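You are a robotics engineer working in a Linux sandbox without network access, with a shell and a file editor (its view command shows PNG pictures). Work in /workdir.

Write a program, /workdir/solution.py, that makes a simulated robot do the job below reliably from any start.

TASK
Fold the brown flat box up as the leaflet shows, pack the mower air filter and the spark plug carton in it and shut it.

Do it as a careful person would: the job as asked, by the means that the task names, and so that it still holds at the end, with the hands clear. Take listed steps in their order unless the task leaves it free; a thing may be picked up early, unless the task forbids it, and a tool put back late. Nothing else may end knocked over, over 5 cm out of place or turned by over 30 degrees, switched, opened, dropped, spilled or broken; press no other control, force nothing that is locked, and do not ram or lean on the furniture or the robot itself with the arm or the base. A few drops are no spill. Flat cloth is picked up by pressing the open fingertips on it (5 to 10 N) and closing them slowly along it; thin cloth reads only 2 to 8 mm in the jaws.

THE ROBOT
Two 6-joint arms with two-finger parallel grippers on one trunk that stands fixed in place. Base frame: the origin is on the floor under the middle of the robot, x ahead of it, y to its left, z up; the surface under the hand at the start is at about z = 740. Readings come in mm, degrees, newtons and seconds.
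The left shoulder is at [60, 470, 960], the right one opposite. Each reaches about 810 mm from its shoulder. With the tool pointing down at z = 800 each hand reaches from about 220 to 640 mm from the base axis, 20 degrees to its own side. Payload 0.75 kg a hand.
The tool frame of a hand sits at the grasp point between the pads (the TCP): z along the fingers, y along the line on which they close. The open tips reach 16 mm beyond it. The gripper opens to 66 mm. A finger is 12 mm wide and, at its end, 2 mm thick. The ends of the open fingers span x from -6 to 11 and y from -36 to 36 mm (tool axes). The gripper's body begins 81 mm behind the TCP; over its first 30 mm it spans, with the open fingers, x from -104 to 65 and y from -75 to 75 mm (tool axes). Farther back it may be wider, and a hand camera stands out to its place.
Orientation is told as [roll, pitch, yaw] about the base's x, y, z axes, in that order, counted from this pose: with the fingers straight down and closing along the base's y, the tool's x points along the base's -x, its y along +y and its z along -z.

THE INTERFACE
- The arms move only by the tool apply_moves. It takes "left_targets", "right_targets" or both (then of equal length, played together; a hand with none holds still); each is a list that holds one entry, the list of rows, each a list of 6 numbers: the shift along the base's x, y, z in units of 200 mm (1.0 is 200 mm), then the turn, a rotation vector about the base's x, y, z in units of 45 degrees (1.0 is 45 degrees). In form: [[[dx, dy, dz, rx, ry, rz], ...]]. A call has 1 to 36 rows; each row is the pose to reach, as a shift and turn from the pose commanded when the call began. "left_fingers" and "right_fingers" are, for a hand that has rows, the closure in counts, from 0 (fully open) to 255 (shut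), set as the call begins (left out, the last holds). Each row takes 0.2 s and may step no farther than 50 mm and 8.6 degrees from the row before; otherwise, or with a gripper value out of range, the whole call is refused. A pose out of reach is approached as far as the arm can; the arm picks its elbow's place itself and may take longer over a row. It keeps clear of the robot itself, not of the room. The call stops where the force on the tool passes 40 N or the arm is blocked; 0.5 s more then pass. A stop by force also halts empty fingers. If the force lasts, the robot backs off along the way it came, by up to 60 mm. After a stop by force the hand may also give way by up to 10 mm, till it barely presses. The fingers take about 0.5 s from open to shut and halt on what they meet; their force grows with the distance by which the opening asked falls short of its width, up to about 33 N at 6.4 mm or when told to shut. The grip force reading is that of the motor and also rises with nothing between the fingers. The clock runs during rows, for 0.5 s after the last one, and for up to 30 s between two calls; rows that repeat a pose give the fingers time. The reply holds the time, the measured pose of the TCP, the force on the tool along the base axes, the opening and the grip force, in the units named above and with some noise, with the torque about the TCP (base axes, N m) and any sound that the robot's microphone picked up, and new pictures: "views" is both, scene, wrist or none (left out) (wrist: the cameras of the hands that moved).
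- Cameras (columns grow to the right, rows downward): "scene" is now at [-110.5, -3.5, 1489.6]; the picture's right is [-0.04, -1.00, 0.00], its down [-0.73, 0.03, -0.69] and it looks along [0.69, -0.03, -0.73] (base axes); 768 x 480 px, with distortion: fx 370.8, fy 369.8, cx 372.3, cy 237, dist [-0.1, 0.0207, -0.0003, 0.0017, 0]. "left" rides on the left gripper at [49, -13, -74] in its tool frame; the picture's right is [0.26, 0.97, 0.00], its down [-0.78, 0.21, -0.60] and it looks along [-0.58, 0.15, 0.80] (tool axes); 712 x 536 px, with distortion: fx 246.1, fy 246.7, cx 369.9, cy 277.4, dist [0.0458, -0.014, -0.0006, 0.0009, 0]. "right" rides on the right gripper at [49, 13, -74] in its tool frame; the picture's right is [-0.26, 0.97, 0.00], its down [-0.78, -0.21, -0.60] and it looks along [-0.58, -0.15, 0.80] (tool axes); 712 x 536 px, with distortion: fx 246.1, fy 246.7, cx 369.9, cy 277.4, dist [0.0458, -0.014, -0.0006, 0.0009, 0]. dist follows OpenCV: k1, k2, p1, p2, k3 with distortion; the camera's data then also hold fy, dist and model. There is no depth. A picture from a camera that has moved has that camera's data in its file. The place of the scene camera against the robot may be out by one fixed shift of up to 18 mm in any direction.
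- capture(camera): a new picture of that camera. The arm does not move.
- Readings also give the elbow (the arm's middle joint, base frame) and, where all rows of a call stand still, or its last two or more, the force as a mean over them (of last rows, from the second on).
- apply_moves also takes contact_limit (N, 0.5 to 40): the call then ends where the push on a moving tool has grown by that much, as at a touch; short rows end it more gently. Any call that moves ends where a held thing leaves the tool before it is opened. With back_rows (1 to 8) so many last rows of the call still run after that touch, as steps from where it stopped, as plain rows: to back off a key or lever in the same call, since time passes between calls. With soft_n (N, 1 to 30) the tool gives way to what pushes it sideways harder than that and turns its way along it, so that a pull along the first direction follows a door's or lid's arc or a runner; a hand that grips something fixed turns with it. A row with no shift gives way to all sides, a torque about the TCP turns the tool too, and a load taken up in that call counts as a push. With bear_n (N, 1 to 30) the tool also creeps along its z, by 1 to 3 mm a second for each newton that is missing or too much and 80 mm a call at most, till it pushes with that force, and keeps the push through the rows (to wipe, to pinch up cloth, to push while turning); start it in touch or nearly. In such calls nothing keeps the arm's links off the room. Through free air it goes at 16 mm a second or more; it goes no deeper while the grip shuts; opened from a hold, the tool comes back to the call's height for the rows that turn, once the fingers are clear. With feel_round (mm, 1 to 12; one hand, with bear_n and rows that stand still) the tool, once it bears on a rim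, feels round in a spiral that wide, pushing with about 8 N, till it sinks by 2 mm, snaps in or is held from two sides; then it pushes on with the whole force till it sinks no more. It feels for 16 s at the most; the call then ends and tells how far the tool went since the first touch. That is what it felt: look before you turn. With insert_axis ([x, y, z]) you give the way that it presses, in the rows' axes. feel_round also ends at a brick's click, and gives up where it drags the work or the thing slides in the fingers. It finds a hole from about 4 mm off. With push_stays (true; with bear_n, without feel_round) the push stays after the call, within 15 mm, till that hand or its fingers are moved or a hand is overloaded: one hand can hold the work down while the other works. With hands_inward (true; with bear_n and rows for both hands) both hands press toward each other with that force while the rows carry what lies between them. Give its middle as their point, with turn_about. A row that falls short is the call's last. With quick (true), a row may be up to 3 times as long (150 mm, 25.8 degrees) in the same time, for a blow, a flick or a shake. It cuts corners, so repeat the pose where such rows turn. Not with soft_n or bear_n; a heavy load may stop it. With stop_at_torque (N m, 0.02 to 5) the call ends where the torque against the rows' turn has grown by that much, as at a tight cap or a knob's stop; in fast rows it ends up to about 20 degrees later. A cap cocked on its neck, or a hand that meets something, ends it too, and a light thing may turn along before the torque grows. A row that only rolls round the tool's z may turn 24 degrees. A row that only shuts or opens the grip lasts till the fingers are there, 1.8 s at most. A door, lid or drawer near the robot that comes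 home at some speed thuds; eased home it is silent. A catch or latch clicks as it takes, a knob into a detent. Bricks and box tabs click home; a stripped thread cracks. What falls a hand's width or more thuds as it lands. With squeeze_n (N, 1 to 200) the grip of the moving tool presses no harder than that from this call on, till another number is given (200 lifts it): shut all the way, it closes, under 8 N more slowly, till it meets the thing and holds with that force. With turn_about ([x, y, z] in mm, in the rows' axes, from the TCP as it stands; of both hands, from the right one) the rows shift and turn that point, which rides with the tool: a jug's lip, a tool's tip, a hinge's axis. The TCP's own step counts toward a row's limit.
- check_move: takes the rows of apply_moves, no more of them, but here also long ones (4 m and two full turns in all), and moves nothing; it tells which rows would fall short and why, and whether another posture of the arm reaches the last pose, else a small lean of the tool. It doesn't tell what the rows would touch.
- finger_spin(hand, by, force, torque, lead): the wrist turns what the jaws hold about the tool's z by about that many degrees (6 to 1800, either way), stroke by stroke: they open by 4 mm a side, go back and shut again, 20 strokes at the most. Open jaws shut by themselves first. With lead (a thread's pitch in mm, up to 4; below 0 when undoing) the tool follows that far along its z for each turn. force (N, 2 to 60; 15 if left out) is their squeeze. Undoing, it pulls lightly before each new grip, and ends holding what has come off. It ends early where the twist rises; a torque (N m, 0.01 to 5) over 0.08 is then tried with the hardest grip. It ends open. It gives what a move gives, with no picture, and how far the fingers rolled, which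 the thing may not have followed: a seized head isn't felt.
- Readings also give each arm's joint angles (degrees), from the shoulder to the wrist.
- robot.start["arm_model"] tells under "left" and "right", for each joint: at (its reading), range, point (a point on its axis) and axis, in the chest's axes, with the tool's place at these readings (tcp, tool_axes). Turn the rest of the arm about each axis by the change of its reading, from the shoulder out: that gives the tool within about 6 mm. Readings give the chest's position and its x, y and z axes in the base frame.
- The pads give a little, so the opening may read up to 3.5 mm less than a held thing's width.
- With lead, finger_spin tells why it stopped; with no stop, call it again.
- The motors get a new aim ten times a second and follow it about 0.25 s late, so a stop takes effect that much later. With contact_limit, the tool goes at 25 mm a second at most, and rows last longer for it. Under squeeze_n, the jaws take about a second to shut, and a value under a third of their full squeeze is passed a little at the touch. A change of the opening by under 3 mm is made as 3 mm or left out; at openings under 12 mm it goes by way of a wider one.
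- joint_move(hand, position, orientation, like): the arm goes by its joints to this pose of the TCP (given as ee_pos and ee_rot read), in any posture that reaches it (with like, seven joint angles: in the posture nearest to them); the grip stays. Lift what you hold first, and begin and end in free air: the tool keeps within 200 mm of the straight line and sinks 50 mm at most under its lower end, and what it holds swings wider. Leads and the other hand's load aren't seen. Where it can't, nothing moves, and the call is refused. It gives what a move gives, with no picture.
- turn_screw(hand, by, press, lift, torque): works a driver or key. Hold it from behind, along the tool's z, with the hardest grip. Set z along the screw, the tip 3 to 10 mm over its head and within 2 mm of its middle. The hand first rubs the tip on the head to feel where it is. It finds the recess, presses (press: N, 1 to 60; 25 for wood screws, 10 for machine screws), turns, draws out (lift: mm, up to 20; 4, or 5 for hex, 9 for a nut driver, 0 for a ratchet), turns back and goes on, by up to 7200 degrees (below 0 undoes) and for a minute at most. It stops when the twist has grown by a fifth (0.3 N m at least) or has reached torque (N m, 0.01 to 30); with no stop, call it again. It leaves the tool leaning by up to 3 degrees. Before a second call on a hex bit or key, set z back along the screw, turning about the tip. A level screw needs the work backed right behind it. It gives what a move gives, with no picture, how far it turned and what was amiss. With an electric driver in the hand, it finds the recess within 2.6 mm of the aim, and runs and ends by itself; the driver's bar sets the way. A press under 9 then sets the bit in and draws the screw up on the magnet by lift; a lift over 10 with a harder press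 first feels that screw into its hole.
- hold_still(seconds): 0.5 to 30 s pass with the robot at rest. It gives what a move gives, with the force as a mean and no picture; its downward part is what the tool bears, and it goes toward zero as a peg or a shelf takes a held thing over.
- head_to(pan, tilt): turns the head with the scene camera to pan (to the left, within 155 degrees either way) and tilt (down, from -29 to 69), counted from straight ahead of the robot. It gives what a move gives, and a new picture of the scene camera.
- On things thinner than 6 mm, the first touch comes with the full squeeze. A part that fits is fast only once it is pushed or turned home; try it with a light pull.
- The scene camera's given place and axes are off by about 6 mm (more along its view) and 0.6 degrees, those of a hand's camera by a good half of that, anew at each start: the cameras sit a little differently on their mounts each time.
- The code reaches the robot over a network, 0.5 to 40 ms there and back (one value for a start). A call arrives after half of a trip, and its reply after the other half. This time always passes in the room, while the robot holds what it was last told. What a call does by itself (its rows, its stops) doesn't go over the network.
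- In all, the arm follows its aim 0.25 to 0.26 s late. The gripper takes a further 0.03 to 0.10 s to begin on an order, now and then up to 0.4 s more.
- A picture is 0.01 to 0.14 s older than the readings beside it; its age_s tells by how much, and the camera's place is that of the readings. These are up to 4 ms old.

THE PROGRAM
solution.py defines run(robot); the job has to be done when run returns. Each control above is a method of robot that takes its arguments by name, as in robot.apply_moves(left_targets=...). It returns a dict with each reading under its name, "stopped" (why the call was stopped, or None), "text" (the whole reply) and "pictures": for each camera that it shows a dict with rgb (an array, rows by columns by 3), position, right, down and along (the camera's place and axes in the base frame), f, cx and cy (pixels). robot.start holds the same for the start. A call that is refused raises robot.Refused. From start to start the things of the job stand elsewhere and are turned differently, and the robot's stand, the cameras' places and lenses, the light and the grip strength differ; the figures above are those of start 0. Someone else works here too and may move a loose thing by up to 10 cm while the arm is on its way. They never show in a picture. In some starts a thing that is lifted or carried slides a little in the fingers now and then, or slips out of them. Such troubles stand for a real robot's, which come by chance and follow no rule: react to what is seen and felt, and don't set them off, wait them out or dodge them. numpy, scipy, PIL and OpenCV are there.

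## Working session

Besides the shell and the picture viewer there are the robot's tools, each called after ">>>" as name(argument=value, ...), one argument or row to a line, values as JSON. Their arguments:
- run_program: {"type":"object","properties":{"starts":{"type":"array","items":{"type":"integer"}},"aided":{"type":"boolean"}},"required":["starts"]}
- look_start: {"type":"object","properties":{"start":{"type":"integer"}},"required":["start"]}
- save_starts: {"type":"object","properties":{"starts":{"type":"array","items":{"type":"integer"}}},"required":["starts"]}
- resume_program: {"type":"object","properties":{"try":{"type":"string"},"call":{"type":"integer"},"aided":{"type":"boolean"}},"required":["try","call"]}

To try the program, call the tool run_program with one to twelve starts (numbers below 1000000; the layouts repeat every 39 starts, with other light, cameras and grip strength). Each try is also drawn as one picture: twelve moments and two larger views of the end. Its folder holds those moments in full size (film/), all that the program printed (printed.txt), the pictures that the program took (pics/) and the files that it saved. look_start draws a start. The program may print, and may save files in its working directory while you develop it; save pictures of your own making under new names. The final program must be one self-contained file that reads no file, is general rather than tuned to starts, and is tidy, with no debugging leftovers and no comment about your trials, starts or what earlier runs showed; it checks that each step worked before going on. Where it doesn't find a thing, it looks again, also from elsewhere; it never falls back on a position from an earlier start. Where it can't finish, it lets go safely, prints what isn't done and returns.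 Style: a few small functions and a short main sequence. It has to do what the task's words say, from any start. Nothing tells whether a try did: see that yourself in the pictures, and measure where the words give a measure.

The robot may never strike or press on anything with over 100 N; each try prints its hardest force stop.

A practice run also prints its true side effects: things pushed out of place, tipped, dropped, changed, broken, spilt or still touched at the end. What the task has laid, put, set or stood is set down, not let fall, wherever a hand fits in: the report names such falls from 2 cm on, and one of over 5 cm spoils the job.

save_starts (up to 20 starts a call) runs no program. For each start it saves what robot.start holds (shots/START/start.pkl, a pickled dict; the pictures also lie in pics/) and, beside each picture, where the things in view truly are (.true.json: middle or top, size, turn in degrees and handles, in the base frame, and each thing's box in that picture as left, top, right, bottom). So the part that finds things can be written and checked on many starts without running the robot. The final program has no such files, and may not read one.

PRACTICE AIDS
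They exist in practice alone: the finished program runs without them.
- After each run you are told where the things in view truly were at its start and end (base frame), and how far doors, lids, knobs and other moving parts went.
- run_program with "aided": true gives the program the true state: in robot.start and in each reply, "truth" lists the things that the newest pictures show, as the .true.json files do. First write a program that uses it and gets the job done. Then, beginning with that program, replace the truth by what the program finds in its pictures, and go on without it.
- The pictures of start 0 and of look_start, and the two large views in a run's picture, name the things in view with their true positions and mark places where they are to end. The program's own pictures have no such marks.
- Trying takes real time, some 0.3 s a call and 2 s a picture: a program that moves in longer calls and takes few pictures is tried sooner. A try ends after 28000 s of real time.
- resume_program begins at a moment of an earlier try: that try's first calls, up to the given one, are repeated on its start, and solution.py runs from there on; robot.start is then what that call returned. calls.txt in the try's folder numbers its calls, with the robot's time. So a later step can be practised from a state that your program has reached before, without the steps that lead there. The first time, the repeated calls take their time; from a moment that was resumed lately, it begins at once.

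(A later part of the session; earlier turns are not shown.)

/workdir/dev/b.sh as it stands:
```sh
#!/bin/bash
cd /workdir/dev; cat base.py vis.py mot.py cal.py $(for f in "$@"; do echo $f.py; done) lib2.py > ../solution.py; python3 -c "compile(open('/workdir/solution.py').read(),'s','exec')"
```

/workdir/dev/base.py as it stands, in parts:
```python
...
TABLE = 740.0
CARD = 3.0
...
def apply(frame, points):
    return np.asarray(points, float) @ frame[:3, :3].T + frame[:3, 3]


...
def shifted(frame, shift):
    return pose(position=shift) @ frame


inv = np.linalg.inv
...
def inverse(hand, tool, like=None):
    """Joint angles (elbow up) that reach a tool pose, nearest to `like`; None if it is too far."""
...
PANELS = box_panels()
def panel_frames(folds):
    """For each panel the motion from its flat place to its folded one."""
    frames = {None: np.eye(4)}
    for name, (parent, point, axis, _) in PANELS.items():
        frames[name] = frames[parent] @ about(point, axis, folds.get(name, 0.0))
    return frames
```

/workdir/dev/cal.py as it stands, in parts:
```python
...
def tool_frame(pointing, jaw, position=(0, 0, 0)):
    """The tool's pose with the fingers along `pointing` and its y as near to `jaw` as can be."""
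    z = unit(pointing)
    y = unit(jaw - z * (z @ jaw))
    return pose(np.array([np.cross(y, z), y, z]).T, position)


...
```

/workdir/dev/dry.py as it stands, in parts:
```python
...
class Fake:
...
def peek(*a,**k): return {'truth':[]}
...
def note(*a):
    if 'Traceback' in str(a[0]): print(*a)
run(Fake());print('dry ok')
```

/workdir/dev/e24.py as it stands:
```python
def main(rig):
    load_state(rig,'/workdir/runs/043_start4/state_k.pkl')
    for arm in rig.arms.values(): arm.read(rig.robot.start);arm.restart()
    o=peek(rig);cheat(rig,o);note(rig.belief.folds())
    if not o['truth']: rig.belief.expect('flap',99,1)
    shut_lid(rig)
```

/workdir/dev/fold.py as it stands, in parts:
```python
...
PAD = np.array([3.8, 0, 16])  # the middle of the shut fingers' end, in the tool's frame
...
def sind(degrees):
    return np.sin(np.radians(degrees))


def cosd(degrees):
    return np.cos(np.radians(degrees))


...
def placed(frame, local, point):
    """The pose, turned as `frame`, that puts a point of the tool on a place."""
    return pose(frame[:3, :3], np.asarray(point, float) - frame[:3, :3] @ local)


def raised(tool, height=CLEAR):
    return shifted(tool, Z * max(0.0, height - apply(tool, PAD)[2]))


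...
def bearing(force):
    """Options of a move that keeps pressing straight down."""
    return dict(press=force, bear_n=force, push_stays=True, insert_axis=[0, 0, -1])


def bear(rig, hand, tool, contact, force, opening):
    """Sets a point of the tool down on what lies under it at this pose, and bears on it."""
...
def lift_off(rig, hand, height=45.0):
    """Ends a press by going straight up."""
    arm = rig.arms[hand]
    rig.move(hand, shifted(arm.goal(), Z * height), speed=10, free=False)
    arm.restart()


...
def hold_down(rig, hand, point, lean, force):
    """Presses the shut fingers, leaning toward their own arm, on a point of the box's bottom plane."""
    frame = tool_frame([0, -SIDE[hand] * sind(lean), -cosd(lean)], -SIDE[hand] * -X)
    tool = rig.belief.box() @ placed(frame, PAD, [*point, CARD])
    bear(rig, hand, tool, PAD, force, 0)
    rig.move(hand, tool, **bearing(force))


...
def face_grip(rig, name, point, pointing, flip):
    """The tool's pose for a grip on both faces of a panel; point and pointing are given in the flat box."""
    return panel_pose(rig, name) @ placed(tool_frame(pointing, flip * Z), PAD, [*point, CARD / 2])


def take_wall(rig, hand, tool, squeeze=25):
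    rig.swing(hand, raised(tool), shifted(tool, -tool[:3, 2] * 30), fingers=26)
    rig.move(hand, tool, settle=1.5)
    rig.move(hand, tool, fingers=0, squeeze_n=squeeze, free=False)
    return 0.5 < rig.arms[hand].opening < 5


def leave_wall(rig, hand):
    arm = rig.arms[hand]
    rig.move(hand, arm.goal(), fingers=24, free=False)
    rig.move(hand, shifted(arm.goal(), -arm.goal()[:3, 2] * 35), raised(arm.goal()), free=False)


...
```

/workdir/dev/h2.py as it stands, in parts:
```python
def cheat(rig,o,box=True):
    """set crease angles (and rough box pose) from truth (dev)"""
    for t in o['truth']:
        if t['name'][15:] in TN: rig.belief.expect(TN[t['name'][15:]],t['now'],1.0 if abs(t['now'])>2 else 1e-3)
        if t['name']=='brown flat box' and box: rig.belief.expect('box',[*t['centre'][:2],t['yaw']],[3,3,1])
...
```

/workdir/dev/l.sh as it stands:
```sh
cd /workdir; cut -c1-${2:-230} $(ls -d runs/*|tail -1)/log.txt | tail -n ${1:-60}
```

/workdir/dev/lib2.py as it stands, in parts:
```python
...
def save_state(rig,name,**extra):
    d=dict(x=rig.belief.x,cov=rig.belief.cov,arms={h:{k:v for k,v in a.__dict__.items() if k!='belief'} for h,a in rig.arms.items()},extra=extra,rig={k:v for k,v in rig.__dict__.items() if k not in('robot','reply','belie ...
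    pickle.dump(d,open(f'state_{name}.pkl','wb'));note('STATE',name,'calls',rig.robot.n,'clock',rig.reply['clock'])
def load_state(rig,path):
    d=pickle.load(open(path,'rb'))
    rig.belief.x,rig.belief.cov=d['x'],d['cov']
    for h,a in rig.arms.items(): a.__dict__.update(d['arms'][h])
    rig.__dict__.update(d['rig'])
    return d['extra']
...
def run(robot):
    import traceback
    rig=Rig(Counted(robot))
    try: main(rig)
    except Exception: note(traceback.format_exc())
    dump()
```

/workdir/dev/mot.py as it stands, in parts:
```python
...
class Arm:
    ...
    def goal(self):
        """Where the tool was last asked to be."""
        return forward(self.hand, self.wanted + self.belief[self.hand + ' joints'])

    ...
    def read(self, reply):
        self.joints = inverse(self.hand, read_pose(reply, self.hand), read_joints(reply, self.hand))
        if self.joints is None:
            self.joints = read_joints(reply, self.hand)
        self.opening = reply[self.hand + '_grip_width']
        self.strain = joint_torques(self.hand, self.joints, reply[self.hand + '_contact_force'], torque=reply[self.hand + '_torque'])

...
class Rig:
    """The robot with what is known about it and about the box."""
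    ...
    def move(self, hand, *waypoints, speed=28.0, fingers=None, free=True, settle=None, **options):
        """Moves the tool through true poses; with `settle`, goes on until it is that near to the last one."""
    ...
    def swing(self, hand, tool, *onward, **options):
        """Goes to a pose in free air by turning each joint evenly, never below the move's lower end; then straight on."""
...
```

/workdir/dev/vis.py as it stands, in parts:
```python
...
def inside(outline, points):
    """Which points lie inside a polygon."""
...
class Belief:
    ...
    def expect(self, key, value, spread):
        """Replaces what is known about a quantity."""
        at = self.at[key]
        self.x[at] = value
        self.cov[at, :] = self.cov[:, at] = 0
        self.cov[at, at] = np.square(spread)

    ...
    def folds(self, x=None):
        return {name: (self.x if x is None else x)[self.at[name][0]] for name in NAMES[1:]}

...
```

View /workdir/tmp/v.png

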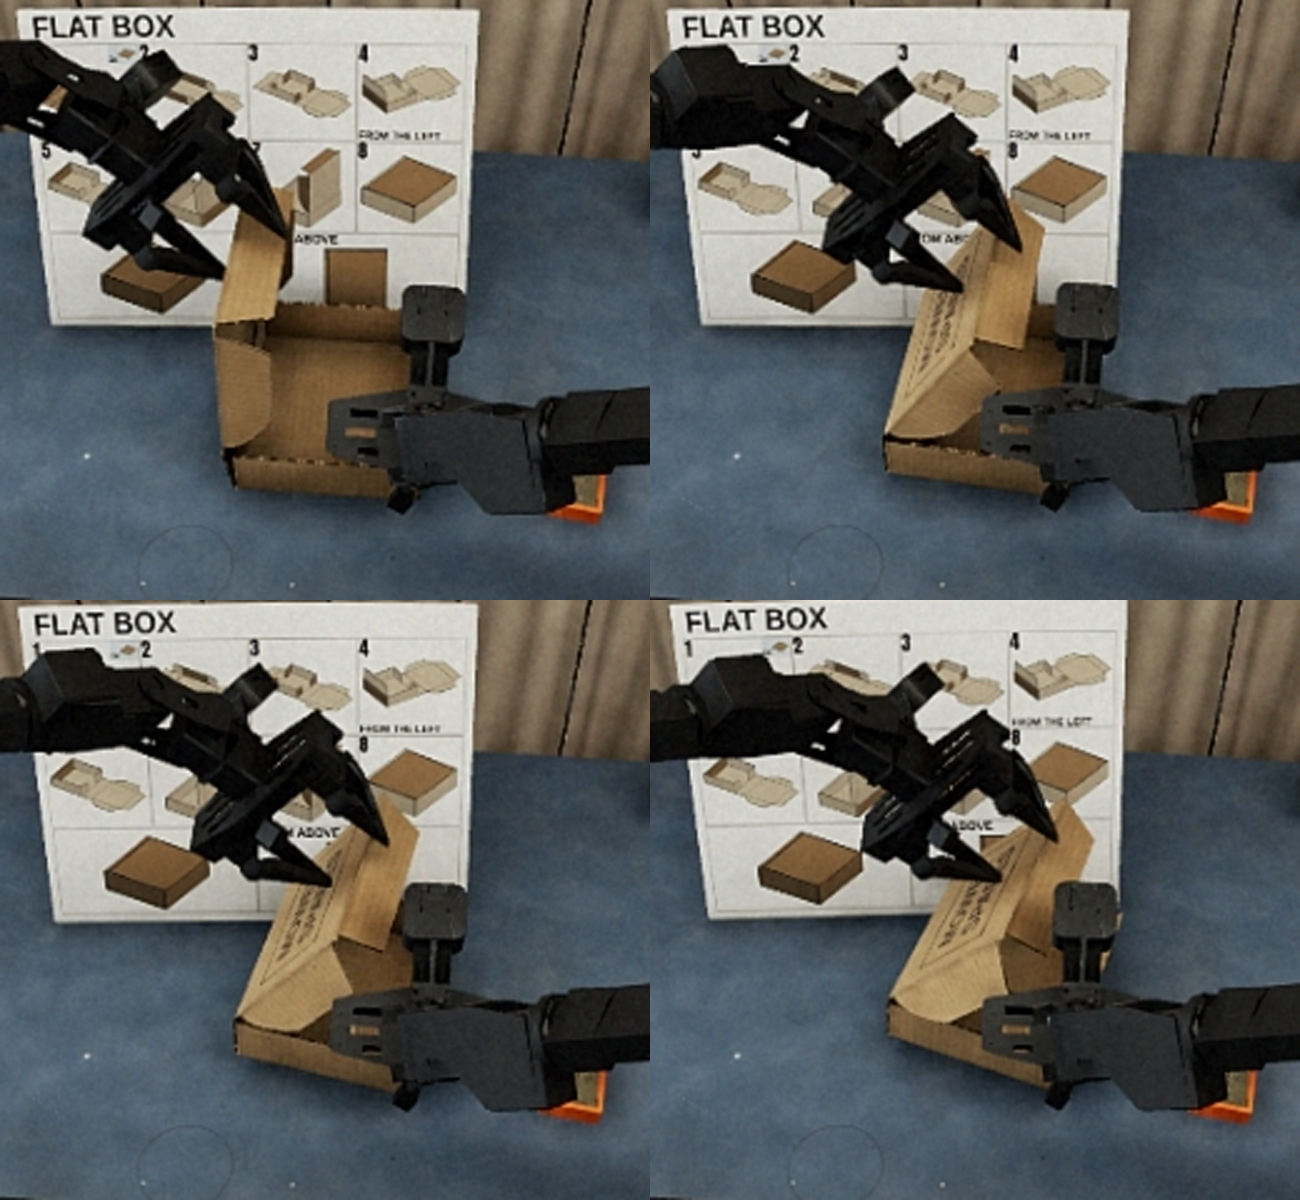

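```bash
cd /workdir
cat > dev/shut.py <<'E'


def on_lid(back, lid, inset):
    """A point (box frame) on the lid's outer face, `inset` from its end."""
    return apply(panel_frames({'back': back, 'lid': lid})['lid'], [0, 283.5 - inset, 0])


def lid_pusher(rig, back, lid=0.0, inset=32.0):
    """The left tool's pose that bears on the lid's outer face with its shut fingers."""
    lean = np.interp(back + lid, [120, 170], [45, 20])
    return rig.belief.box() @ placed(tool_frame([0, -sind(lean), -cosd(lean)], X), PAD, on_lid(back, lid, inset))


def push_back_wall(rig, below):
    """The left fingers go under the lid, where it would be at the angle `below`, and push it upright."""
    start = lid_pusher(rig, below)
    rig.swing('left', raised(shifted(start, rig.belief.box()[:3, 1] * 55), TABLE + 190), shifted(start, rig.belief.box()[:3, 1] * 55), start, fingers=0)
    rig.move('left', *[lid_pusher(rig, back) for back in np.linspace(below, 91, 9)], lid_pusher(rig, 91, 12), speed=14, free=False)


def raise_lid(rig, angle=68):
    """The right hand holds the tray. The left takes the upright flap and pulls lid and back wall up together, which
    makes the back wall's crease the softer one, and then pushes them upright."""
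    box, flap = rig.belief.box(), rig.belief['flap']
    rig.C = box

    def lifted(back, pull):
        frames = panel_frames({'back': back, 'flap': flap - back / 2})
        grip = placed(tool_frame(-Y, -Z), PAD, [0, 297, CARD / 2])
        return shifted(box @ frames['flap'] @ grip, (box @ frames['lid'])[:3, 1] * pull)

    note('grip', take_wall(rig, 'right', face_grip(rig, 'side-', (-121, -25), [cosd(35), sind(35), 0], -1)))
    note('grip', take_wall(rig, 'left', lifted(0, 0)))
    rig.move('left', *[lifted(back, 2) for back in np.linspace(0, angle, 7)], speed=14, free=False)
    peek(rig)
    rig.move('left', *[lifted(back, 0) for back in np.linspace(angle, 22, 4)], speed=18, free=False)
    leave_wall(rig, 'left')
    peek(rig)
    push_back_wall(rig, 7)
    peek(rig)
    rig.robot.hold_still(seconds=4)
    rig.move('left', *[lid_pusher(rig, back) for back in (75, 60, 45, 30)], shifted(lid_pusher(rig, 30), box[:3, 1] * 55), speed=20, free=False)
    leave_wall(rig, 'right')
    peek(rig)


def shut_lid(rig):
    box = rig.C = rig.belief.box()
    hold_down(rig, 'right', (0, -75, 56), 50, 18)
    push_back_wall(rig, 25)
    peek(rig)
    for lid in (35, 45, 52, 58):
        rig.move('left', lid_pusher(rig, 91, lid), speed=8, free=False)
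        peek(rig)
    save_state(rig, 'm')
    lift_off(rig, 'right', 8)
    rig.move('right', shifted(rig.arms['right'].goal(), box[:3, 1] * -70), free=False)
    peek(rig, 'right')
    for lid in (64, 70, 74, 78, 84, 90):
        rig.move('left', lid_pusher(rig, 90, lid), speed=6, free=False)
        peek(rig, 'right')
    rig.arms['left'].contact = PAD
    rig.move('left', lid_pusher(rig, 90, 90), **bearing(12))
    peek(rig)
    rig.move('left', lid_pusher(rig, 90, 90), **bearing(24))
    peek(rig)
    lift_off(rig, 'left', 70)
    peek(rig)
    rig.robot.hold_still(seconds=5)
    peek(rig, 'right')
E
python3 - <<'E'
s=open('/workdir/dev/fold.py').read()
s=s.replace("placed(frame, PAD, [*point, CARD])\n    bear(rig, hand, tool, PAD, force, 0)","placed(frame, PAD, [*point, CARD][:3])\n    bear(rig, hand, tool, PAD, force, 0)")
open('/workdir/dev/fold.py','w').write(s)
s=open('/workdir/dev/e24.py').read()
s=s.replace("note(rig.belief.folds())","").replace("    shut_lid(rig)","    raise_lid(rig)\n    o=peek(rig);cheat(rig,o);save_state(rig,'l')\n    shut_lid(rig)")
open('/workdir/dev/e24.py','w').write(s)
E
cat > dev/clear.py <<'E'
# hand point cloud and clearance to the box's panels (dev only)
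import numpy as np
def _box(x,y,z,step=8):
    g=[np.linspace(a,b,max(2,int((b-a)/step)+1)) for a,b in (x,y,z)]
    P=np.stack(np.meshgrid(*g,indexing='ij'),-1).reshape(-1,3)
    m=np.zeros(len(P),bool)
    for i in range(3): m|=(P[:,i]==g[i][0])|(P[:,i]==g[i][-1])
    return P[m]
def hand_parts(hand,opening):
    s=-1 if hand=='left' else 1
    parts={'rail':_box((-28,28),(-75,75),(-111,-81)),'body':_box((-45,35),(-40,40),(-200,-100)),'big':_box((-104,-50),(-23,23),(-160,-95)),'cube':_box((38,65),(s*13-13,s*13+13),(-100,-70))}
    f=[]
    for k in(-1,1):
        for d in np.arange(40,97,6):
            for x in np.linspace(-1.2-.18*d,max(8.85+.2*d,38 if 70<d<86 else 0),4):
                for t in(0,min(22,1+.42*d)): f.append([x,k*(opening/2+t),16-d])
    parts['finger']=np.array(f)
    return parts
def panel_cloud(PANELS,inside,step=5):
    out={}
    for n,(_,_,_,o) in PANELS.items():
        g=np.stack(np.meshgrid(*[np.arange(o[:,i].min(),o[:,i].max(),step) for i in(0,1)],indexing='ij'),-1).reshape(-1,2)
        e=np.concatenate([np.linspace(a,b,int(np.linalg.norm(a-b)/3)+2) for a,b in zip(o,np.roll(o,-1,0))])
        p=np.vstack([g[inside(o,g)],e]);out[n]=np.c_[p,np.full(len(p),1.5)]
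    return out
E
dev/b.sh h2 fold front shut e24; python3 dev/dry.py; python3 - <<'E'
exec(open('/workdir/dev/dry.py').read().replace("run(Fake());print('dry ok')",""))
exec(open('/workdir/dev/clear.py').read())
from scipy.spatial import cKDTree
rig=Rig(Fake());load_state(rig,'/workdir/runs/043_start4/state_k.pkl');rig.belief.expect('flap',99,1)
PC=panel_cloud(PANELS,inside);box=rig.belief.box()
def clr(hand,tool,op,**f):
    F=panel_frames({**rig.belief.folds(),**f});r=[]
    for pn,p in hand_parts(hand,op).items():
        t=cKDTree(apply(inv(box)@tool,p))
        d,n=min((t.query(apply(F[n],PC[n]))[0].min(),n) for n in PC)
        if d<20: r.append(f'{pn}-{n} {d:.0f}')
    return r
R=box@placed(tool_frame([0,sind(50),-cosd(50)],-X),PAD,[0,-75,56])
for b,l in [(40,0),(60,0),(90,0),(90,20),(90,40),(90,50),(90,58),(90,70),(90,90)]:
    L=lid_pusher(rig,b,l)
    d=cKDTree(apply(L,np.vstack(list(hand_parts('left',0).values())))).query(apply(R,np.vstack(list(hand_parts('right',0).values()))))[0].min()
    print(b,l,clr('left',L,0,back=b,lid=l),clr('right',R,0,back=b,lid=l),round(d),inverse('left',L),(inv(box)@L)[:3,0])
E
```

```text
dry ok
40 0 ['finger-flap 8'] [] 310 [   7.6   21.4  113.6   58.2   55.6 -122. ] [ 0.   0.7 -0.7]
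60 0 ['finger-flap 10'] [] 277 [  14.2   17.8  110.1   56.5   55.4 -111.3] [ 0.   0.7 -0.7]
90 0 [] [] 193 [ 25.7  19.7 101.5  55.   51.3 -97.9] [ 0.   0.7 -0.7]
90 20 [] [] 152 [ 30.6  23.5  96.8  54.8  48.3 -93.7] [ 0.   0.7 -0.7]
90 40 [] [] 115 [ 36.1  28.8  89.4  46.4  46.1 -82.8] [ 0.   0.8 -0.6]
90 50 [] [] 91 [ 39.   32.3  84.1  37.9  46.7 -73.7] [ 0.   0.8 -0.6]
90 58 [] [] 66 [ 41.1  35.4  79.7  31.6  48.1 -67.1] [-0.   0.9 -0.5]
90 70 [] [] 28 [ 43.7  40.4  73.   23.2  51.2 -58.8] [-0.   0.9 -0.4]
90 90 [] [] 3 [ 45.7  47.   67.5  17.7  52.3 -53.8] [-0.   0.9 -0.3]
```

>>> resume_program(
  try="runs/043_start4",
  call=566,
  aided=true,
)

```text
start 4: the program ran to its end; ended at 1169 s after 65 calls; force stops 0; side effects: none; picture: runs/049_start4/film.png
truly, at the start (base frame, mm): brown flat box middle [303.0, 89.0, 741.0], turned 20.0 degrees; mower air filter middle [387.0, -162.0, 750.0], turned -9.0 degrees; brown flat box inside top [302.0, 91.0, 743.0], turned 20.0 degrees; spark plug carton middle [323.0, -303.0, 751.0], turned -81.0 degrees; brown flat box right side middle [412.0, 129.0, 741.0], turned to 0.0 degrees (shut 90.0, open 0.0); brown flat box front wall middle [340.0, -11.0, 741.0], turned to -0.0 degrees (shut 90.0, open 0.0); brown flat box wall top middle [349.0, -37.0, 741.0], turned to -0.0 degrees (shut 90.0, open 0.0); brown flat box right front ear middle [449.0, 28.0, 741.0], turned to -0.0 degrees (shut 90.0, open 0.0); brown flat box back wall middle [266.0, 189.0, 741.0], turned to -0.0 degrees (shut 90.0, open 0.0); brown flat box inner wall middle [359.0, -62.0, 741.0], turned to -0.0 degrees (shut 90.0, open 0.0); brown flat box left side middle [194.0, 49.0, 741.0], turned to 0.0 degrees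 (shut 90.0, open 0.0); brown flat box right back ear middle [375.0, 228.0, 741.0], turned to 0.0 degrees (shut 90.0, open 0.0); brown flat box left front ear middle [231.0, -52.0, 741.0], turned to -0.0 degrees (shut 90.0, open 0.0); leaflet middle [635.0, 157.0, 873.0], turned -86.0 degrees; brown flat box lid middle [231.0, 284.0, 741.0], turned to -0.0 degrees (shut 90.0, open 0.0); brown flat box right lid wing middle [330.0, 323.0, 741.0], turned to 0.0 degrees (shut 90.0, open 0.0)
truly, at the end (base frame, mm): brown flat box middle [434.0, 34.0, 741.0], turned 1.0 degrees; mower air filter middle [387.0, -162.0, 750.0], turned -9.0 degrees; brown flat box inside top [434.0, 36.0, 743.0], turned 1.0 degrees; spark plug carton middle [323.0, -303.0, 751.0], turned -81.0 degrees; brown flat box wall top middle [436.0, -45.0, 790.0], turned to 91.3 degrees (shut 90.0, open 0.0); brown flat box front wall middle [436.0, -48.0, 766.0], turned to 89.4 degrees (shut 90.0, open 0.0); brown flat box inner wall middle [436.0, -41.0, 766.0], turned to 87.9 degrees (shut 90.0, open 0.0); brown flat box left side middle [342.0, 32.0, 766.0], turned to 89.6 degrees (shut 90.0, open 0.0); brown flat box right side middle [526.0, 36.0, 766.0], turned to 89.4 degrees (shut 90.0, open 0.0); brown flat box left back ear middle [368.0, 111.0, 766.0], turned to 89.1 degrees (shut 90.0, open 0.0); brown flat box right back ear middle [496.0, 114.0, 766.0], turned to 88.5 degrees (shut 90.0, open 0.0); brown flat box back wall middle [431.0, 140.0, 747.0], turned to 12.1 degrees (shut 90.0, open 0.0); brown flat box lid middle [429.0, 239.0, 766.0], turned to -1.1 degrees (shut 90.0, open 0.0); brown flat box left lid wing middle [342.0, 236.0, 786.0], turned to 89.3 degrees (shut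 90.0, open 0.0); brown flat box right lid wing middle [512.0, 240.0, 785.0], turned to 101.4 degrees (shut 90.0, open 0.0); leaflet middle [635.0, 157.0, 873.0], turned -86.0 degrees
truly, parts that move: brown flat box right side turns from 90 (shut) to 0 (open) degrees: 0 at the start, 0 to 89.4 on the way, 89.4 at the end; brown flat box front wall turns from 90 (shut) to 0 (open) degrees: -0 at the start, -0 to 90.5 on the way, 89.4 at the end; brown flat box wall top turns from 90 (shut) to 0 (open) degrees: -0 at the start, -0 to 91.3 on the way, 91.3 at the end; brown flat box right front ear turns from 90 (shut) to 0 (open) degrees: -0 at the start, -0 to -0 on the way, -0 at the end; brown flat box back wall turns from 90 (shut) to 0 (open) degrees: -0 at the start, -0 to 58.3 on the way, 12.1 at the end; brown flat box inner wall turns from 90 (shut) to 0 (open) degrees: -0 at the start, -0 to 97.6 on the way, 87.9 at the end; brown flat box left side turns from 90 (shut) to 0 (open) degrees: 0 at the start, 0 to 91.1 on the way, 89.6 at the end; brown flat box right back ear turns from 90 (shut) to 0 (open) degrees: 0 at the start, 0 to 88.5 on the way, 88.5 at the end
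```

```bash
cd /workdir; dev/l.sh 250 170 | grep -v "P 7 F\|cheat" | tail -52
```

```text
l tips [  6.2 251.7  84.1] [  6.3 274.1  92.5] z [  0.1  20.1 -53.6] err [ 2.4 -1.1 -1.5] P 0 F [ 6. -4. -2.] w 23.9 0.0 t 1098.1 
l tips [  7.  251.5 104.1] [  7.2 273.9 112.7] z [  0.   20.5 -53.5] err [ 3.3 -1.5 -1.6] P 0 F [ 5. -3. -0.] w 23.9 0.0 t 1100.1 
PEEK 2  1100.1 [437.0, 61.0, 741.0] 0 t0 back=20.2 lid=-0.2 flap=88.5
stopped stopped in row 9 (left hand): the held thing left the tool; the commanded pose is now the measured one
l tips [-23.2 283.1 117.4] z [-14.6  -3.9 -55.3] err [0. 0. 0.] P 0 F [-2. -1. -0.] w 0.0 14.0 t 1102.8 
l tips [ -3.5  52.2 161.8] z [ -1.4 -40.5 -40.5] err [-3.1  0.  -9.6] P 0 F [-5.  3.  0.] w 0.0 14.2 t 1111.2 
PEEK 3  1111.2 [433.0, 63.0, 742.0] 0 t0 back=9.8 lid=-1.7 side-=89.6
l tips [ -5.8 278.9  83.9] z [ -1.7 -41.1 -39.8] err [-5.3 -2.7 -4.2] P 0 F [-5. -1.  1.] w 0.0 14.6 t 1119.7 
r tips [-79.7 -19.6  32.8] [-103.6  -19.6   32.3] z [  1.   32.7 -47. ] err [ 0.5  2.3 -0.6] P 0 F [0. 1. 1.] w 23.9 0.0 t 1120.8 
r tips [-80.2 -18.9 113.2] [-104.1  -18.9  112.6] z [  1.4  32.9 -46.9] err [-0.1  3.   0.7] P 0 F [-0.  0. -4.] w 23.9 0.1 t 1122.9 
PEEK 4  1122.9 [433.0, 63.0, 741.0] 1 t0 flap=99.6
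PEEK 5  1122.9 [433.0, 63.0, 741.0] 1 t0 
STATE l calls 25 clock 1122.9
r tips [  0.3 -68.7  95.5] z [  0.2  44.2 -36.5] err [0.  3.8 6.5] P 0 F [-1. -2.  2.] w 0.4 0.1 t 1125.3 
r tips [ -0.9 -70.9  65.2] z [  0.   44.1 -36.6] err [-1.1  1.6  0.3] P 0 F [1. 1. 2.] w 0.4 0.0 t 1127.7 
r tips [ -1.9 -71.6  58.9] z [ -0.2  43.9 -36.8] err [-2.  1.  0.] P 0 F [-3. -3.  4.] w 0.4 0.0 t 1128.8 
r tips [ -1.5 -71.8  58.2] z [ -0.2  43.9 -36.9] err [-1.6  0.8 -0.7] P 18 F [ 4.  3. 16.] w 0.4 0.1 t 1130.3 
r tips [ -1.6 -71.7  58.1] z [ -0.1  43.9 -36.9] err [-1.7  0.9 -0.8] P 18 F [ 1.  1. 15.] w 0.4 0.1 t 1131.3 
l tips [ -5.9 232.5  70.5] z [ -1.6 -41.  -40. ] err [-5.5 -0.9 -4.3] P 0 F [-6.  2.  3.] w 0.0 14.1 t 1134.8 
l tips [ -3.7  54.7 158.2] z [ -0.5 -40.1 -41. ] err [ -3.5   2.3 -13.1] P 0 F [-6.  3.  1.] w 0.0 14.0 t 1139.1 
PEEK 6  1139.1 [433.0, 63.0, 741.0] 1 t0 front=90.2 rim=89.7 inner=89.4 back=12.0 lid=-1.0 side+=89.2
l tips [ -3.7   9.3 137.6] z [ -0.6 -37.7 -43.2] err [ -3.6   1.2 -14. ] P 0 F [-6.  5.  1.] w 0.0 14.0 t 1141.5 
PEEK 7  1141.5 [433.0, 63.0, 741.0] 1 t0 
l tips [ -3.   -7.1 124.2] z [ -0.6 -33.9 -46.2] err [ -2.8   1.1 -13.6] P 0 F [-6.  5.  0.] w 0.0 14.4 t 1143.2 
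PEEK 8  1143.2 [433.0, 63.0, 741.0] 1 t0 rim=90.2 inner=89.0
l tips [ -2.9 -15.5 114. ] z [ -0.4 -31.2 -48.1] err [ -2.8   2.6 -12.5] P 0 F [-7.  5.  0.] w 0.0 13.6 t 1144.7 
PEEK 9  1144.7 [433.0, 63.0, 741.0] 1 t0 rim=90.7 inner=88.4
l tips [ -3.4 -23.1 103.2] z [ -0.3 -28.6 -49.6] err [ -3.3   2.4 -12.7] P 0 F [-7.  7.  0.] w 0.0 14.3 t 1146.1 
PEEK 10  1146.1 [433.0, 63.0, 741.0] 1 t0 rim=91.2 inner=88.0
STATE m calls 42 clock 1146.1
r tips [ -2.5 -71.   56.9] z [ -0.4  43.8 -37. ] err [ -2.6   1.6 -10. ] P 0 F [ 1.  1. -4.] w 0.4 0.1 t 1147.6 
r tips [  -1.5 -141.7   60.5] z [ -0.3  44.  -36.7] err [ 1.  -0.7  3.6] P 0 F [ 6.  4. -4.] w 0.4 0.1 t 1149.5 
PEEK 11  1149.5 [433.0, 35.0, 741.0] 1 t0 front=89.4
l tips [ -3.9 -28.2  93.9] z [ -0.3 -26.2 -50.9] err [ -3.8   1.6 -12.7] P 0 F [-7.  8.  1.] w 0.0 14.4 t 1150.9 
PEEK 12  1150.9 [433.0, 35.0, 741.0] 1 t0 
l tips [ -4.5 -31.6  81.5] z [ -0.4 -23.6 -52.2] err [ -4.4   3.4 -13.3] P 0 F [-6.  7.  1.] w 0.0 14.1 t 1152.4 
PEEK 13  1152.4 [433.0, 35.0, 741.0] 1 t0 
l tips [ -4.  -35.4  74.4] z [ -0.1 -21.9 -52.9] err [ -4.    2.4 -12.3] P 0 F [-7.  7. -0.] w 0.0 14.4 t 1153.8 
PEEK 14  1153.8 [433.0, 35.0, 741.0] 1 t0 
l tips [ -4.4 -37.1  65.3] z [ -0.3 -20.  -53.7] err [ -4.3   2.9 -13.1] P 0 F [-7.  7.  1.] w 0.0 13.9 t 1155.1 
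PEEK 15  1155.1 [433.0, 35.0, 741.0] 1 t0 
l tips [ -4.9 -39.3  54.1] z [ -0.3 -19.2 -54. ] err [ -4.8   2.8 -11.8] P 0 F [-5.  6.  2.] w 0.0 13.9 t 1156.6 
PEEK 16  1156.6 [433.0, 35.0, 741.0] 1 t0 
l tips [ -3.6 -41.   43.7] z [  0.3 -19.7 -53.8] err [-3.7  2.1 -9.6] P 0 F [ 2. -1.  2.] w 0.0 14.4 t 1158.2 
PEEK 17  1158.2 [433.0, 35.0, 741.0] 1 t0 
l tips [ -9.8 -33.9   8.7] z [ -1.3 -17.7 -54.5] err [ -9.5   8.7 -44.4] P 12 F [ 0. -0.  2.] w 0.0 13.8 t 1159.5 
PEEK 18  1159.5 [433.0, 35.0, 741.0] 1 t0 
l tips [ -8.2 -35.7   6.9] z [ -0.9 -18.3 -54.3] err [ -7.9   7.1 -46.3] P 24 F [-7. 10. 29.] w 0.0 14.4 t 1160.9 
PEEK 19  1160.9 [434.0, 34.0, 741.0] 1 t0 
l tips [ -6.5 -41.   71. ] z [ -0.5 -18.9 -54.1] err [ -6.3   1.9 -52.3] P 0 F [ 0.  0. -4.] w 0.0 14.3 t 1163.4 
PEEK 20  1163.4 [434.0, 34.0, 741.0] 1 t0 
PEEK 21  1163.4 [434.0, 34.0, 741.0] 1 t0 
```

```bash
cd /workdir
python3 - <<'E'
s=open('/workdir/dev/fold.py').read()
s=s.replace("""    rig.move(hand, shifted(arm.goal(), -arm.goal()[:3, 2] * 35), raised(arm.goal()), free=False)
""","""    away = shifted(arm.goal(), -arm.goal()[:3, 2] * 45)
    rig.move(hand, away, raised(away))
""")
open('/workdir/dev/fold.py','w').write(s)
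s=open('/workdir/dev/shut.py').read()
s=s.replace("""    rig.swing('left', raised(shifted(start, rig.belief.box()[:3, 1] * 55), TABLE + 190), shifted(start, rig.belief.box()[:3, 1] * 55), start, fingers=0)
""","""    behind = shifted(start, rig.belief.box()[:3, 1] * 55)
    rig.move('left', raised(rig.arms['left'].goal(), TABLE + 170), raised(behind, TABLE + 170), behind, fingers=6, settle=2)
    rig.move('left', start, fingers=0)
""")
s=s.replace("lift_off(rig, 'right', 8)\n    rig.move('right', shifted(rig.arms['right'].goal(), box[:3, 1] * -70), free=False)","rim = rig.arms['right'].goal()\n    rig.move('right', shifted(rim, Z * 16), shifted(rim, Z * 16 - box[:3, 1] * 70), speed=10, free=False)")
open('/workdir/dev/shut.py','w').write(s)
E
dev/b.sh h2 fold front shut e24; python3 dev/dry.py
```

```text
dry ok
```

>>> resume_program(
  try="runs/043_start4",
  call=566,
  aided=true,
)

```text
start 4: the program ran to its end; ended at 1174 s after 67 calls; force stops 0; side effects: spares box lid is still touched; picture: runs/050_start4/film.png
truly, at the start (base frame, mm): brown flat box middle [303.0, 89.0, 741.0], turned 20.0 degrees; mower air filter middle [387.0, -162.0, 750.0], turned -9.0 degrees; brown flat box inside top [302.0, 91.0, 743.0], turned 20.0 degrees; spark plug carton middle [323.0, -303.0, 751.0], turned -81.0 degrees; brown flat box right side middle [412.0, 129.0, 741.0], turned to 0.0 degrees (shut 90.0, open 0.0); brown flat box front wall middle [340.0, -11.0, 741.0], turned to -0.0 degrees (shut 90.0, open 0.0); brown flat box wall top middle [349.0, -37.0, 741.0], turned to -0.0 degrees (shut 90.0, open 0.0); brown flat box right front ear middle [449.0, 28.0, 741.0], turned to -0.0 degrees (shut 90.0, open 0.0); brown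 flat box back wall middle [266.0, 189.0, 741.0], turned to -0.0 degrees (shut 90.0, open 0.0); brown flat box inner wall middle [359.0, -62.0, 741.0], turned to -0.0 degrees (shut 90.0, open 0.0); brown flat box left side middle [194.0, 49.0, 741.0], turned to 0.0 degrees (shut 90.0, open 0.0); brown flat box right back ear middle [375.0, 228.0, 741.0], turned to 0.0 degrees (shut 90.0, open 0.0); brown flat box left front ear middle [231.0, -52.0, 741.0], turned to -0.0 degrees (shut 90.0, open 0.0); leaflet middle [635.0, 157.0, 873.0], turned -86.0 degrees; brown flat box lid middle [231.0, 284.0, 741.0], turned to -0.0 degrees (shut 90.0, open 0.0); brown flat box right lid wing middle [330.0, 323.0, 741.0], turned to 0.0 degrees (shut 90.0, open 0.0)
truly, at the end (base frame, mm): brown flat box middle [438.0, 11.0, 741.0], turned 1.0 degrees; mower air filter middle [387.0, -162.0, 750.0], turned -9.0 degrees; spark plug carton middle [323.0, -303.0, 751.0], turned -81.0 degrees; brown flat box wall top middle [438.0, -68.0, 791.0], turned to 89.8 degrees (shut 90.0, open 0.0); brown flat box lid flap middle [438.0, -23.0, 884.0], turned to 81.1 degrees (shut 90.0, open 0.0); brown flat box lid middle [437.0, 48.0, 843.0], turned to 58.2 degrees (shut 90.0, open 0.0); brown flat box front wall middle [438.0, -71.0, 766.0], turned to 89.4 degrees (shut 90.0, open 0.0); brown flat box inner wall middle [438.0, -64.0, 766.0], turned to 89.3 degrees (shut 90.0, open 0.0); brown flat box right lid wing middle [521.0, 34.0, 832.0], turned to 101.1 degrees (shut 90.0, open 0.0); brown flat box left lid wing middle [350.0, 32.0, 831.0], turned to 89.0 degrees (shut 90.0, open 0.0); brown flat box back wall middle [437.0, 98.0, 766.0], turned to 77.5 degrees (shut 90.0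, open 0.0); brown flat box right side middle [529.0, 12.0, 766.0], turned to 89.2 degrees (shut 90.0, open 0.0); brown flat box left side middle [346.0, 10.0, 766.0], turned to 89.2 degrees (shut 90.0, open 0.0); brown flat box left back ear middle [373.0, 89.0, 766.0], turned to 89.3 degrees (shut 90.0, open 0.0); brown flat box right back ear middle [501.0, 90.0, 766.0], turned to 88.7 degrees (shut 90.0, open 0.0); leaflet middle [635.0, 157.0, 873.0], turned -86.0 degrees
truly, parts that move: brown flat box right side turns from 90 (shut) to 0 (open) degrees: 0 at the start, 0 to 89.2 on the way, 89.2 at the end; brown flat box front wall turns from 90 (shut) to 0 (open) degrees: -0 at the start, -0 to 90.5 on the way, 89.4 at the end; brown flat box wall top turns from 90 (shut) to 0 (open) degrees: -0 at the start, -0 to 89.8 on the way, 89.8 at the end; brown flat box right front ear turns from 90 (shut) to 0 (open) degrees: -0 at the start, -0 to -0 on the way, -0 at the end; brown flat box back wall turns from 90 (shut) to 0 (open) degrees: -0 at the start, -0 to 90.5 on the way, 77.5 at the end; brown flat box inner wall turns from 90 (shut) to 0 (open) degrees: -0 at the start, -0 to 97.6 on the way, 89.3 at the end; brown flat box left side turns from 90 (shut) to 0 (open) degrees: 0 at the start, 0 to 89.2 on the way, 89.2 at the end; brown flat box right back ear turns from 90 (shut) to 0 (open) degrees: 0 at the start, 0 to 90.1 on the way, 88.7 at the end
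```

```bash
cd /workdir; dev/l.sh 250 170 | grep -v "P 7 F\|cheat" | tail -52
```

```text
l tips [  6.6 250.9  85.1] [  6.8 273.3  93.5] z [  0.2  20.1 -53.7] err [ 2.8 -2.  -0.5] P 0 F [ 7. -4. -2.] w 23.9 0.0 t 1099.1 
l tips [  7.8 235.7 125.8] [  7.9 258.1 134.3] z [ -0.   20.4 -53.5] err [ 4.  -1.5 -2. ] P 0 F [ 0.  1. -4.] w 23.9 0.0 t 1100.9 
PEEK 2  1100.9 [436.0, 62.0, 742.0] 0 t0 back=19.9 lid=-0.2 flap=88.5
l tips [ -1.4 303.6  24.2] [  4.4 303.6  24.2] z [  0.2 -40.5 -40.6] err [1.4 0.8 0.8] P 0 F [ 7.  1. -4.] w 5.8 0.1 t 1108.5 
l tips [ -1.1 248.8  23.5] z [  0.  -40.3 -40.7] err [-1.1  1.   0.1] P 0 F [ 2. -0. -4.] w 0.0 7.6 t 1110.5 
l tips [ -0.5  55.3 167.9] z [ -0.1 -40.5 -40.5] err [-0.5  3.1 -3.5] P 0 F [-5.  5.  0.] w 0.0 7.0 t 1115.6 
PEEK 3  1115.6 [436.0, 62.0, 741.0] 0 t0 back=90.5 lid=12.6 back ear+=90.0 back ear-=90.0
l tips [ -1.8 281.7  87. ] z [ -0.4 -40.7 -40.4] err [-1.7 -0.1 -0.9] P 0 F [-3. -0.  1.] w 0.0 7.6 t 1124.0 
r tips [-75.8 -20.7  32.5] [-99.7 -20.5  32. ] z [  1.3  33.  -46.8] err [ 4.4  1.2 -0.9] P 0 F [ 1. -1.  1.] w 23.9 0.0 t 1125.2 
r tips [-80.3 -48.4 109.1] [-104.2  -48.3  108.7] z [  0.9  32.7 -47.1] err [ 0.7 -0.6 -3.3] P 0 F [-1.  0. -4.] w 23.9 0.0 t 1127.3 
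PEEK 4  1127.3 [436.0, 62.0, 741.0] 0 t0 back=41.3 lid=0.2 back ear+=89.6
PEEK 5  1127.3 [436.0, 62.0, 741.0] 0 t0 
STATE l calls 27 clock 1127.3
r tips [ -0.1 -75.4  88.8] z [ -0.2  43.6 -37.2] err [-0.1 -2.8  0. ] P 0 F [-4. -3.  2.] w 0.0 16.3 t 1129.6 
r tips [  0.7 -74.1  65. ] z [ -0.   43.9 -36.8] err [ 0.7 -1.5  0.1] P 0 F [-3. -4.  2.] w 0.0 15.6 t 1131.2 
r tips [  1.6 -73.   60.2] z [ -0.   44.  -36.7] err [ 1.6 -0.5  1.2] P 0 F [-5. -5.  4.] w 0.0 15.9 t 1132.3 
r tips [  1.4 -72.6  56.8] z [  0.3  44.  -36.7] err [ 1.3 -0.1 -2.1] P 18 F [ 5.  5. 11.] w 0.0 16.1 t 1133.8 
r tips [  1.4 -72.1  56.7] z [  0.4  44.1 -36.6] err [ 1.3  0.4 -2.3] P 18 F [-3. -1. 17.] w 0.0 16.1 t 1134.7 
l tips [ -2.3 287.2  74.4] [  3.6 287.2  74.4] z [ -0.1 -40.6 -40.4] err [ 0.7 -1.3 -0.3] P 0 F [-6.  1.  2.] w 5.9 0.1 t 1138.3 
l tips [  1.  232.8  72.8] z [  0.2 -40.5 -40.6] err [ 0.9 -0.8 -1.8] P 0 F [ 1.  0. -1.] w 0.0 5.8 t 1140.3 
l tips [ -0.8  54.7 168.9] z [ -0.2 -40.3 -40.8] err [-0.8  2.4 -2.4] P 0 F [-6.  5.  1.] w 0.0 6.0 t 1144.6 
PEEK 6  1144.6 [437.0, 60.0, 742.0] 0 t0 rim=89.1 inner=90.0 back=90.5 lid=11.7 side+=89.2 back ear+=90.0 side-=89.2
l tips [  0.   10.4 149.7] z [  0.1 -38.2 -42.7] err [ 0.   2.5 -2.1] P 0 F [-4.  6.  1.] w 0.0 5.7 t 1146.9 
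PEEK 7  1146.9 [437.0, 60.0, 742.0] 0 t1 front=90.5 rim=89.4 lid=34.3
l tips [  0.9  -5.2 136.3] z [ -0.  -34.2 -45.9] err [ 0.9  3.1 -1.6] P 0 F [-5.  6.  0.] w 0.0 6.2 t 1148.7 
PEEK 8  1148.7 [437.0, 60.0, 742.0] 0 t0 rim=89.8 inner=89.4 lid=44.4
l tips [  1.2 -16.6 125. ] z [ -0.1 -31.4 -47.9] err [ 1.2  1.6 -1.5] P 0 F [-7.  8.  1.] w 0.0 5.9 t 1150.2 
PEEK 9  1150.2 [437.0, 60.0, 742.0] 0 t0 lid=52.1
l tips [  0.9 -23.8 114.8] z [ -0.1 -28.8 -49.5] err [ 0.9  1.7 -1.2] P 0 F [-7.  7.  0.] w 0.0 6.1 t 1151.5 
PEEK 10  1151.5 [437.0, 60.0, 741.0] 0 t0 lid=58.0
STATE m calls 45 clock 1151.5
r tips [   1.7 -140.7   63.9] z [  0.2  44.1 -36.6] err [  1.6   1.8 -11.1] P 0 F [ 5.  5. -4.] w 0.0 15.9 t 1154.5 
PEEK 11  1154.5 [436.0, 57.0, 741.0] 0 t0 front=89.4 lid=57.6
l tips [ -0.  -29.4 107.3] z [ -0.1 -27.  -50.5] err [0.  0.6 0.6] P 0 F [-6.  6.  1.] w 0.0 6.0 t 1155.8 
PEEK 12  1155.8 [436.0, 57.0, 741.0] 0 t0 lid=62.0
l tips [  0.  -34.8  95.1] z [  0.1 -24.4 -51.8] err [0.  0.3 0.2] P 0 F [-8.  6.  2.] w 0.0 5.2 t 1157.4 
PEEK 13  1157.4 [436.0, 57.0, 741.0] 0 t0 lid=68.8
l tips [ -0.  -37.8  87.4] z [ -0.1 -22.4 -52.7] err [0.  0.2 0.6] P 0 F [-6.  6.  2.] w 0.0 5.8 t 1158.7 
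PEEK 14  1158.7 [436.0, 57.0, 741.0] 0 t0 lid=73.0
l tips [  0.8 -39.8  85.4] z [  0.4 -21.2 -53.2] err [0.7 0.5 6.8] P 0 F [-7.  8.  7.] w 0.0 5.8 t 1160.0 
PEEK 15  1160.0 [437.0, 55.0, 741.0] 0 t0 lid=73.9
l tips [  3.6 -45.   85.2] z [  1.1 -21.1 -53.3] err [ 3.3 -2.4 19.1] P 0 F [-8.  9. 16.] w 0.0 5.6 t 1161.6 
PEEK 16  1161.6 [440.0, 50.0, 741.0] 0 t0 
l tips [  6.1 -48.9  85. ] z [  1.7 -21.7 -53. ] err [ 5.6 -5.3 31.5] P 0 F [-7. 10. 24.] w 0.0 6.2 t 1163.1 
PEEK 17  1163.1 [442.0, 46.0, 741.0] 0 t0 flap=87.6
l tips [  5.9 -45.2  84.1] z [  1.4 -21.1 -53.3] err [ 5.5 -1.7 30.6] P 12 F [ 5. -3. 17.] w 0.0 6.0 t 1164.5 
PEEK 18  1164.5 [443.0, 46.0, 741.0] 0 t0 back=85.9 lid=79.1 flap=80.9 back ear+=89.3 back ear-=89.3
l tips [  6.1 -45.2  83.8] z [  1.5 -21.1 -53.3] err [ 5.7 -1.7 30.3] P 24 F [ 3. -2. 30.] w 0.0 6.0 t 1165.8 
PEEK 19  1165.8 [443.0, 46.0, 741.0] 0 t0 flap=79.6
l tips [ -0.2 -43.1 131. ] z [ -0.3 -19.3 -53.9] err [-0.2 -0.1  7.8] P 0 F [-1.  2. -4.] w 0.0 6.2 t 1168.3 
PEEK 20  1168.3 [437.0, 17.0, 741.0] 1 t0 back=79.2 lid=58.9 flap=81.1 back ear+=88.8 wing+=101.1
PEEK 21  1168.3 [438.0, 11.0, 741.0] 1 t0 back=77.5 lid=58.2
```

```bash
cd /workdir
cat > dev/c0.py <<'E'
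exec(open('/workdir/dev/dry.py').read().replace("run(Fake());print('dry ok')",""))
exec(open('/workdir/dev/clear.py').read())
from scipy.spatial import cKDTree
PC=panel_cloud(PANELS,inside)
def clr(hand,tool,op,**f):
    F=panel_frames({**rig.belief.folds(),**f});r=[]
    for pn,p in hand_parts(hand,op).items():
        P=apply(inv(rig.belief.box())@tool,p);t=cKDTree(P)
        d,n=min([(t.query(apply(F[n],PC[n]))[0].min(),n) for n in PC]+[(P[:,2].min(),'table')])
        if d<20: r.append(f'{pn}-{n} {d:.0f}')
    return r
def hh(L,R,ol=0,orr=0):
    return round(cKDTree(apply(L,np.vstack(list(hand_parts('left',ol).values())))).query(apply(R,np.vstack(list(hand_parts('right',orr).values()))))[0].min())
E
python3 - <<'E'
exec(open('/workdir/dev/c0.py').read())
rig=Rig(Fake());load_state(rig,'/workdir/runs/050_start4/state_l.pkl');box=rig.belief.box()
R=box@placed(tool_frame([0,sind(38),-cosd(38)],-X),PAD,[0,-73.5,55])
for jaw in (X,-X,Y):
  for b,l in [(7,0),(40,0),(90,0),(90,40),(90,58),(90,70),(90,80),(90,90)]:
    L=box @ placed(tool_frame([0, -sind(45), -cosd(45)], jaw), PAD, on_lid(b,l,36))
    print(b,l,clr('left',L,0,back=b,lid=l),clr('right',R,0,back=b,lid=l),hh(L,R),inverse('left',L))
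E
```

```text
7 0 ['finger-flap 2'] [] 307 [   1.8   34.8  113.9   63.8   52.  -138.8]
40 0 ['finger-flap 3'] [] 274 [   7.4   22.   113.3   58.3   55.5 -122.2]
90 0 [] [] 160 [ 25.   20.2 101.6  55.3  51.2 -98.8]
90 40 [] [] 90 [ 33.7  28.7  93.   56.1  45.1 -93.1]
90 58 [] ['finger-flap 18'] 70 [ 36.2  33.8  90.   58.1  42.2 -94. ]
90 70 [] [] 48 [ 37.3  37.2  88.6  60.1  40.5 -95.9]
90 80 [] [] 31 [ 37.8  40.   87.8  62.3  39.1 -98.3]
90 90 ['cube-lid 19'] [] 24 [  38.    42.6   87.4   64.8   38.  -101.3]
7 0 ['finger-flap 1'] [] 332 [  1.   35.7 113.8  63.8  52.   40.1]
40 0 ['finger-flap 2'] [] 284 [  6.5  22.7 113.6  58.5  55.5  56.5]
90 0 [] [] 159 [ 24.3  20.4 102.5  55.9  51.1  79.6]
90 40 [] [] 89 [33.1 28.8 94.1 57.1 44.9 85.1]
90 58 [] ['finger-flap 18'] 58 [35.7 33.9 91.1 59.2 42.  84.2]
90 70 [] [] 48 [36.7 37.3 89.6 61.3 40.2 82.2]
90 80 [] [] 52 [37.3 40.1 88.8 63.5 39.  79.8]
90 90 [] [] 65 [37.5 42.8 88.3 66.  37.9 76.7]
7 0 ['finger-flap 2'] [] 326 [  1.4  35.7 112.9  63.4  52.2 -48.8]
40 0 ['finger-flap 2'] [] 283 [  6.9  22.9 112.5  58.1  55.8 -32.5]
90 0 ['finger-flap 18'] [] 156 [ 24.4  20.8 101.2  55.4  51.5  -9.3]
90 40 [] [] 84 [33.1 29.3 92.6 56.3 45.4 -3.7]
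90 58 [] ['finger-flap 18'] 62 [35.6 34.3 89.7 58.2 42.5 -4.5]
90 70 [] [] 45 [36.7 37.7 88.2 60.2 40.8 -6.4]
90 80 [] [] 42 [37.3 40.5 87.4 62.3 39.5 -8.7]
90 90 ['rail-lid 18', 'finger-lid 17'] [] 51 [ 37.5  43.2  86.9  64.8  38.3 -11.8]
```

```bash
cd /workdir; python3 - <<'E'
s=open('/workdir/dev/shut.py').read()
s=s.replace("""    lean = np.interp(back + lid, [120, 170], [45, 20])
    return rig.belief.box() @ placed(tool_frame([0, -sind(lean), -cosd(lean)], X), PAD, on_lid(back, lid, inset))""","""    lean = np.interp(lid, [80, 90], [45, 35])
    return rig.belief.box() @ placed(tool_frame([0, -sind(lean), -cosd(lean)], Y), PAD, on_lid(back, lid, inset))""").replace("inset=32.0","inset=34.0")
a=s.index('def shut_lid')
s=s[:a]+'''def shut_lid(rig):
    box = rig.C = rig.belief.box()
    hold_down(rig, 'right', (0, -73.5, 55), 38, 18)
    push_back_wall(rig, 25)
    rig.move('left', *[lid_pusher(rig, 91, lid) for lid in (25, 35, 45, 55, 62)], speed=10, free=False)
    peek(rig)
    save_state(rig, 'm')
    for lid in (66, 70, 73, 76, 80):
        rig.move('left', lid_pusher(rig, 90, lid), speed=6, free=False)
        peek(rig, 'right')
    rim = rig.arms['right'].goal()
    rig.move('right', rim, press=0, free=False)
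    rig.move('right', shifted(rim, -rim[:3, 2] * 20), shifted(rim, Z * 25 - box[:3, 1] * 70), speed=10, free=False)
    peek(rig, 'right')
    for lid in (84, 88, 90):
        rig.move('left', lid_pusher(rig, 90, lid), speed=6, free=False)
        peek(rig, 'right')
    rig.arms['left'].contact = PAD
    rig.move('left', lid_pusher(rig, 90, 90), **bearing(12))
    peek(rig, 'right')
    rig.move('left', lid_pusher(rig, 90, 90), **bearing(24))
    peek(rig, 'right')
    rig.robot.hold_still(seconds=5)
    lift_off(rig, 'left', 70)
    peek(rig)
    rig.robot.hold_still(seconds=5)
    peek(rig, 'right')
'''
open('/workdir/dev/shut.py','w').write(s)
E
cat > dev/e25.py <<'E'
def main(rig):
    load_state(rig,'/workdir/runs/050_start4/state_l.pkl')
    for arm in rig.arms.values(): arm.read(rig.robot.start)
    shut_lid(rig)
E
dev/b.sh h2 fold front shut e25; python3 dev/dry.py; sed -n 590,596p runs/050_start4/calls.txt | cut -c1-150
```

```text
dry ok
590 1125.2 s apply_moves
591 1127.3 s apply_moves
592 1127.3 s capture
593 1127.3 s capture
594 1129.6 s apply_moves
595 1131.2 s apply_moves
596 1132.3 s apply_moves
```

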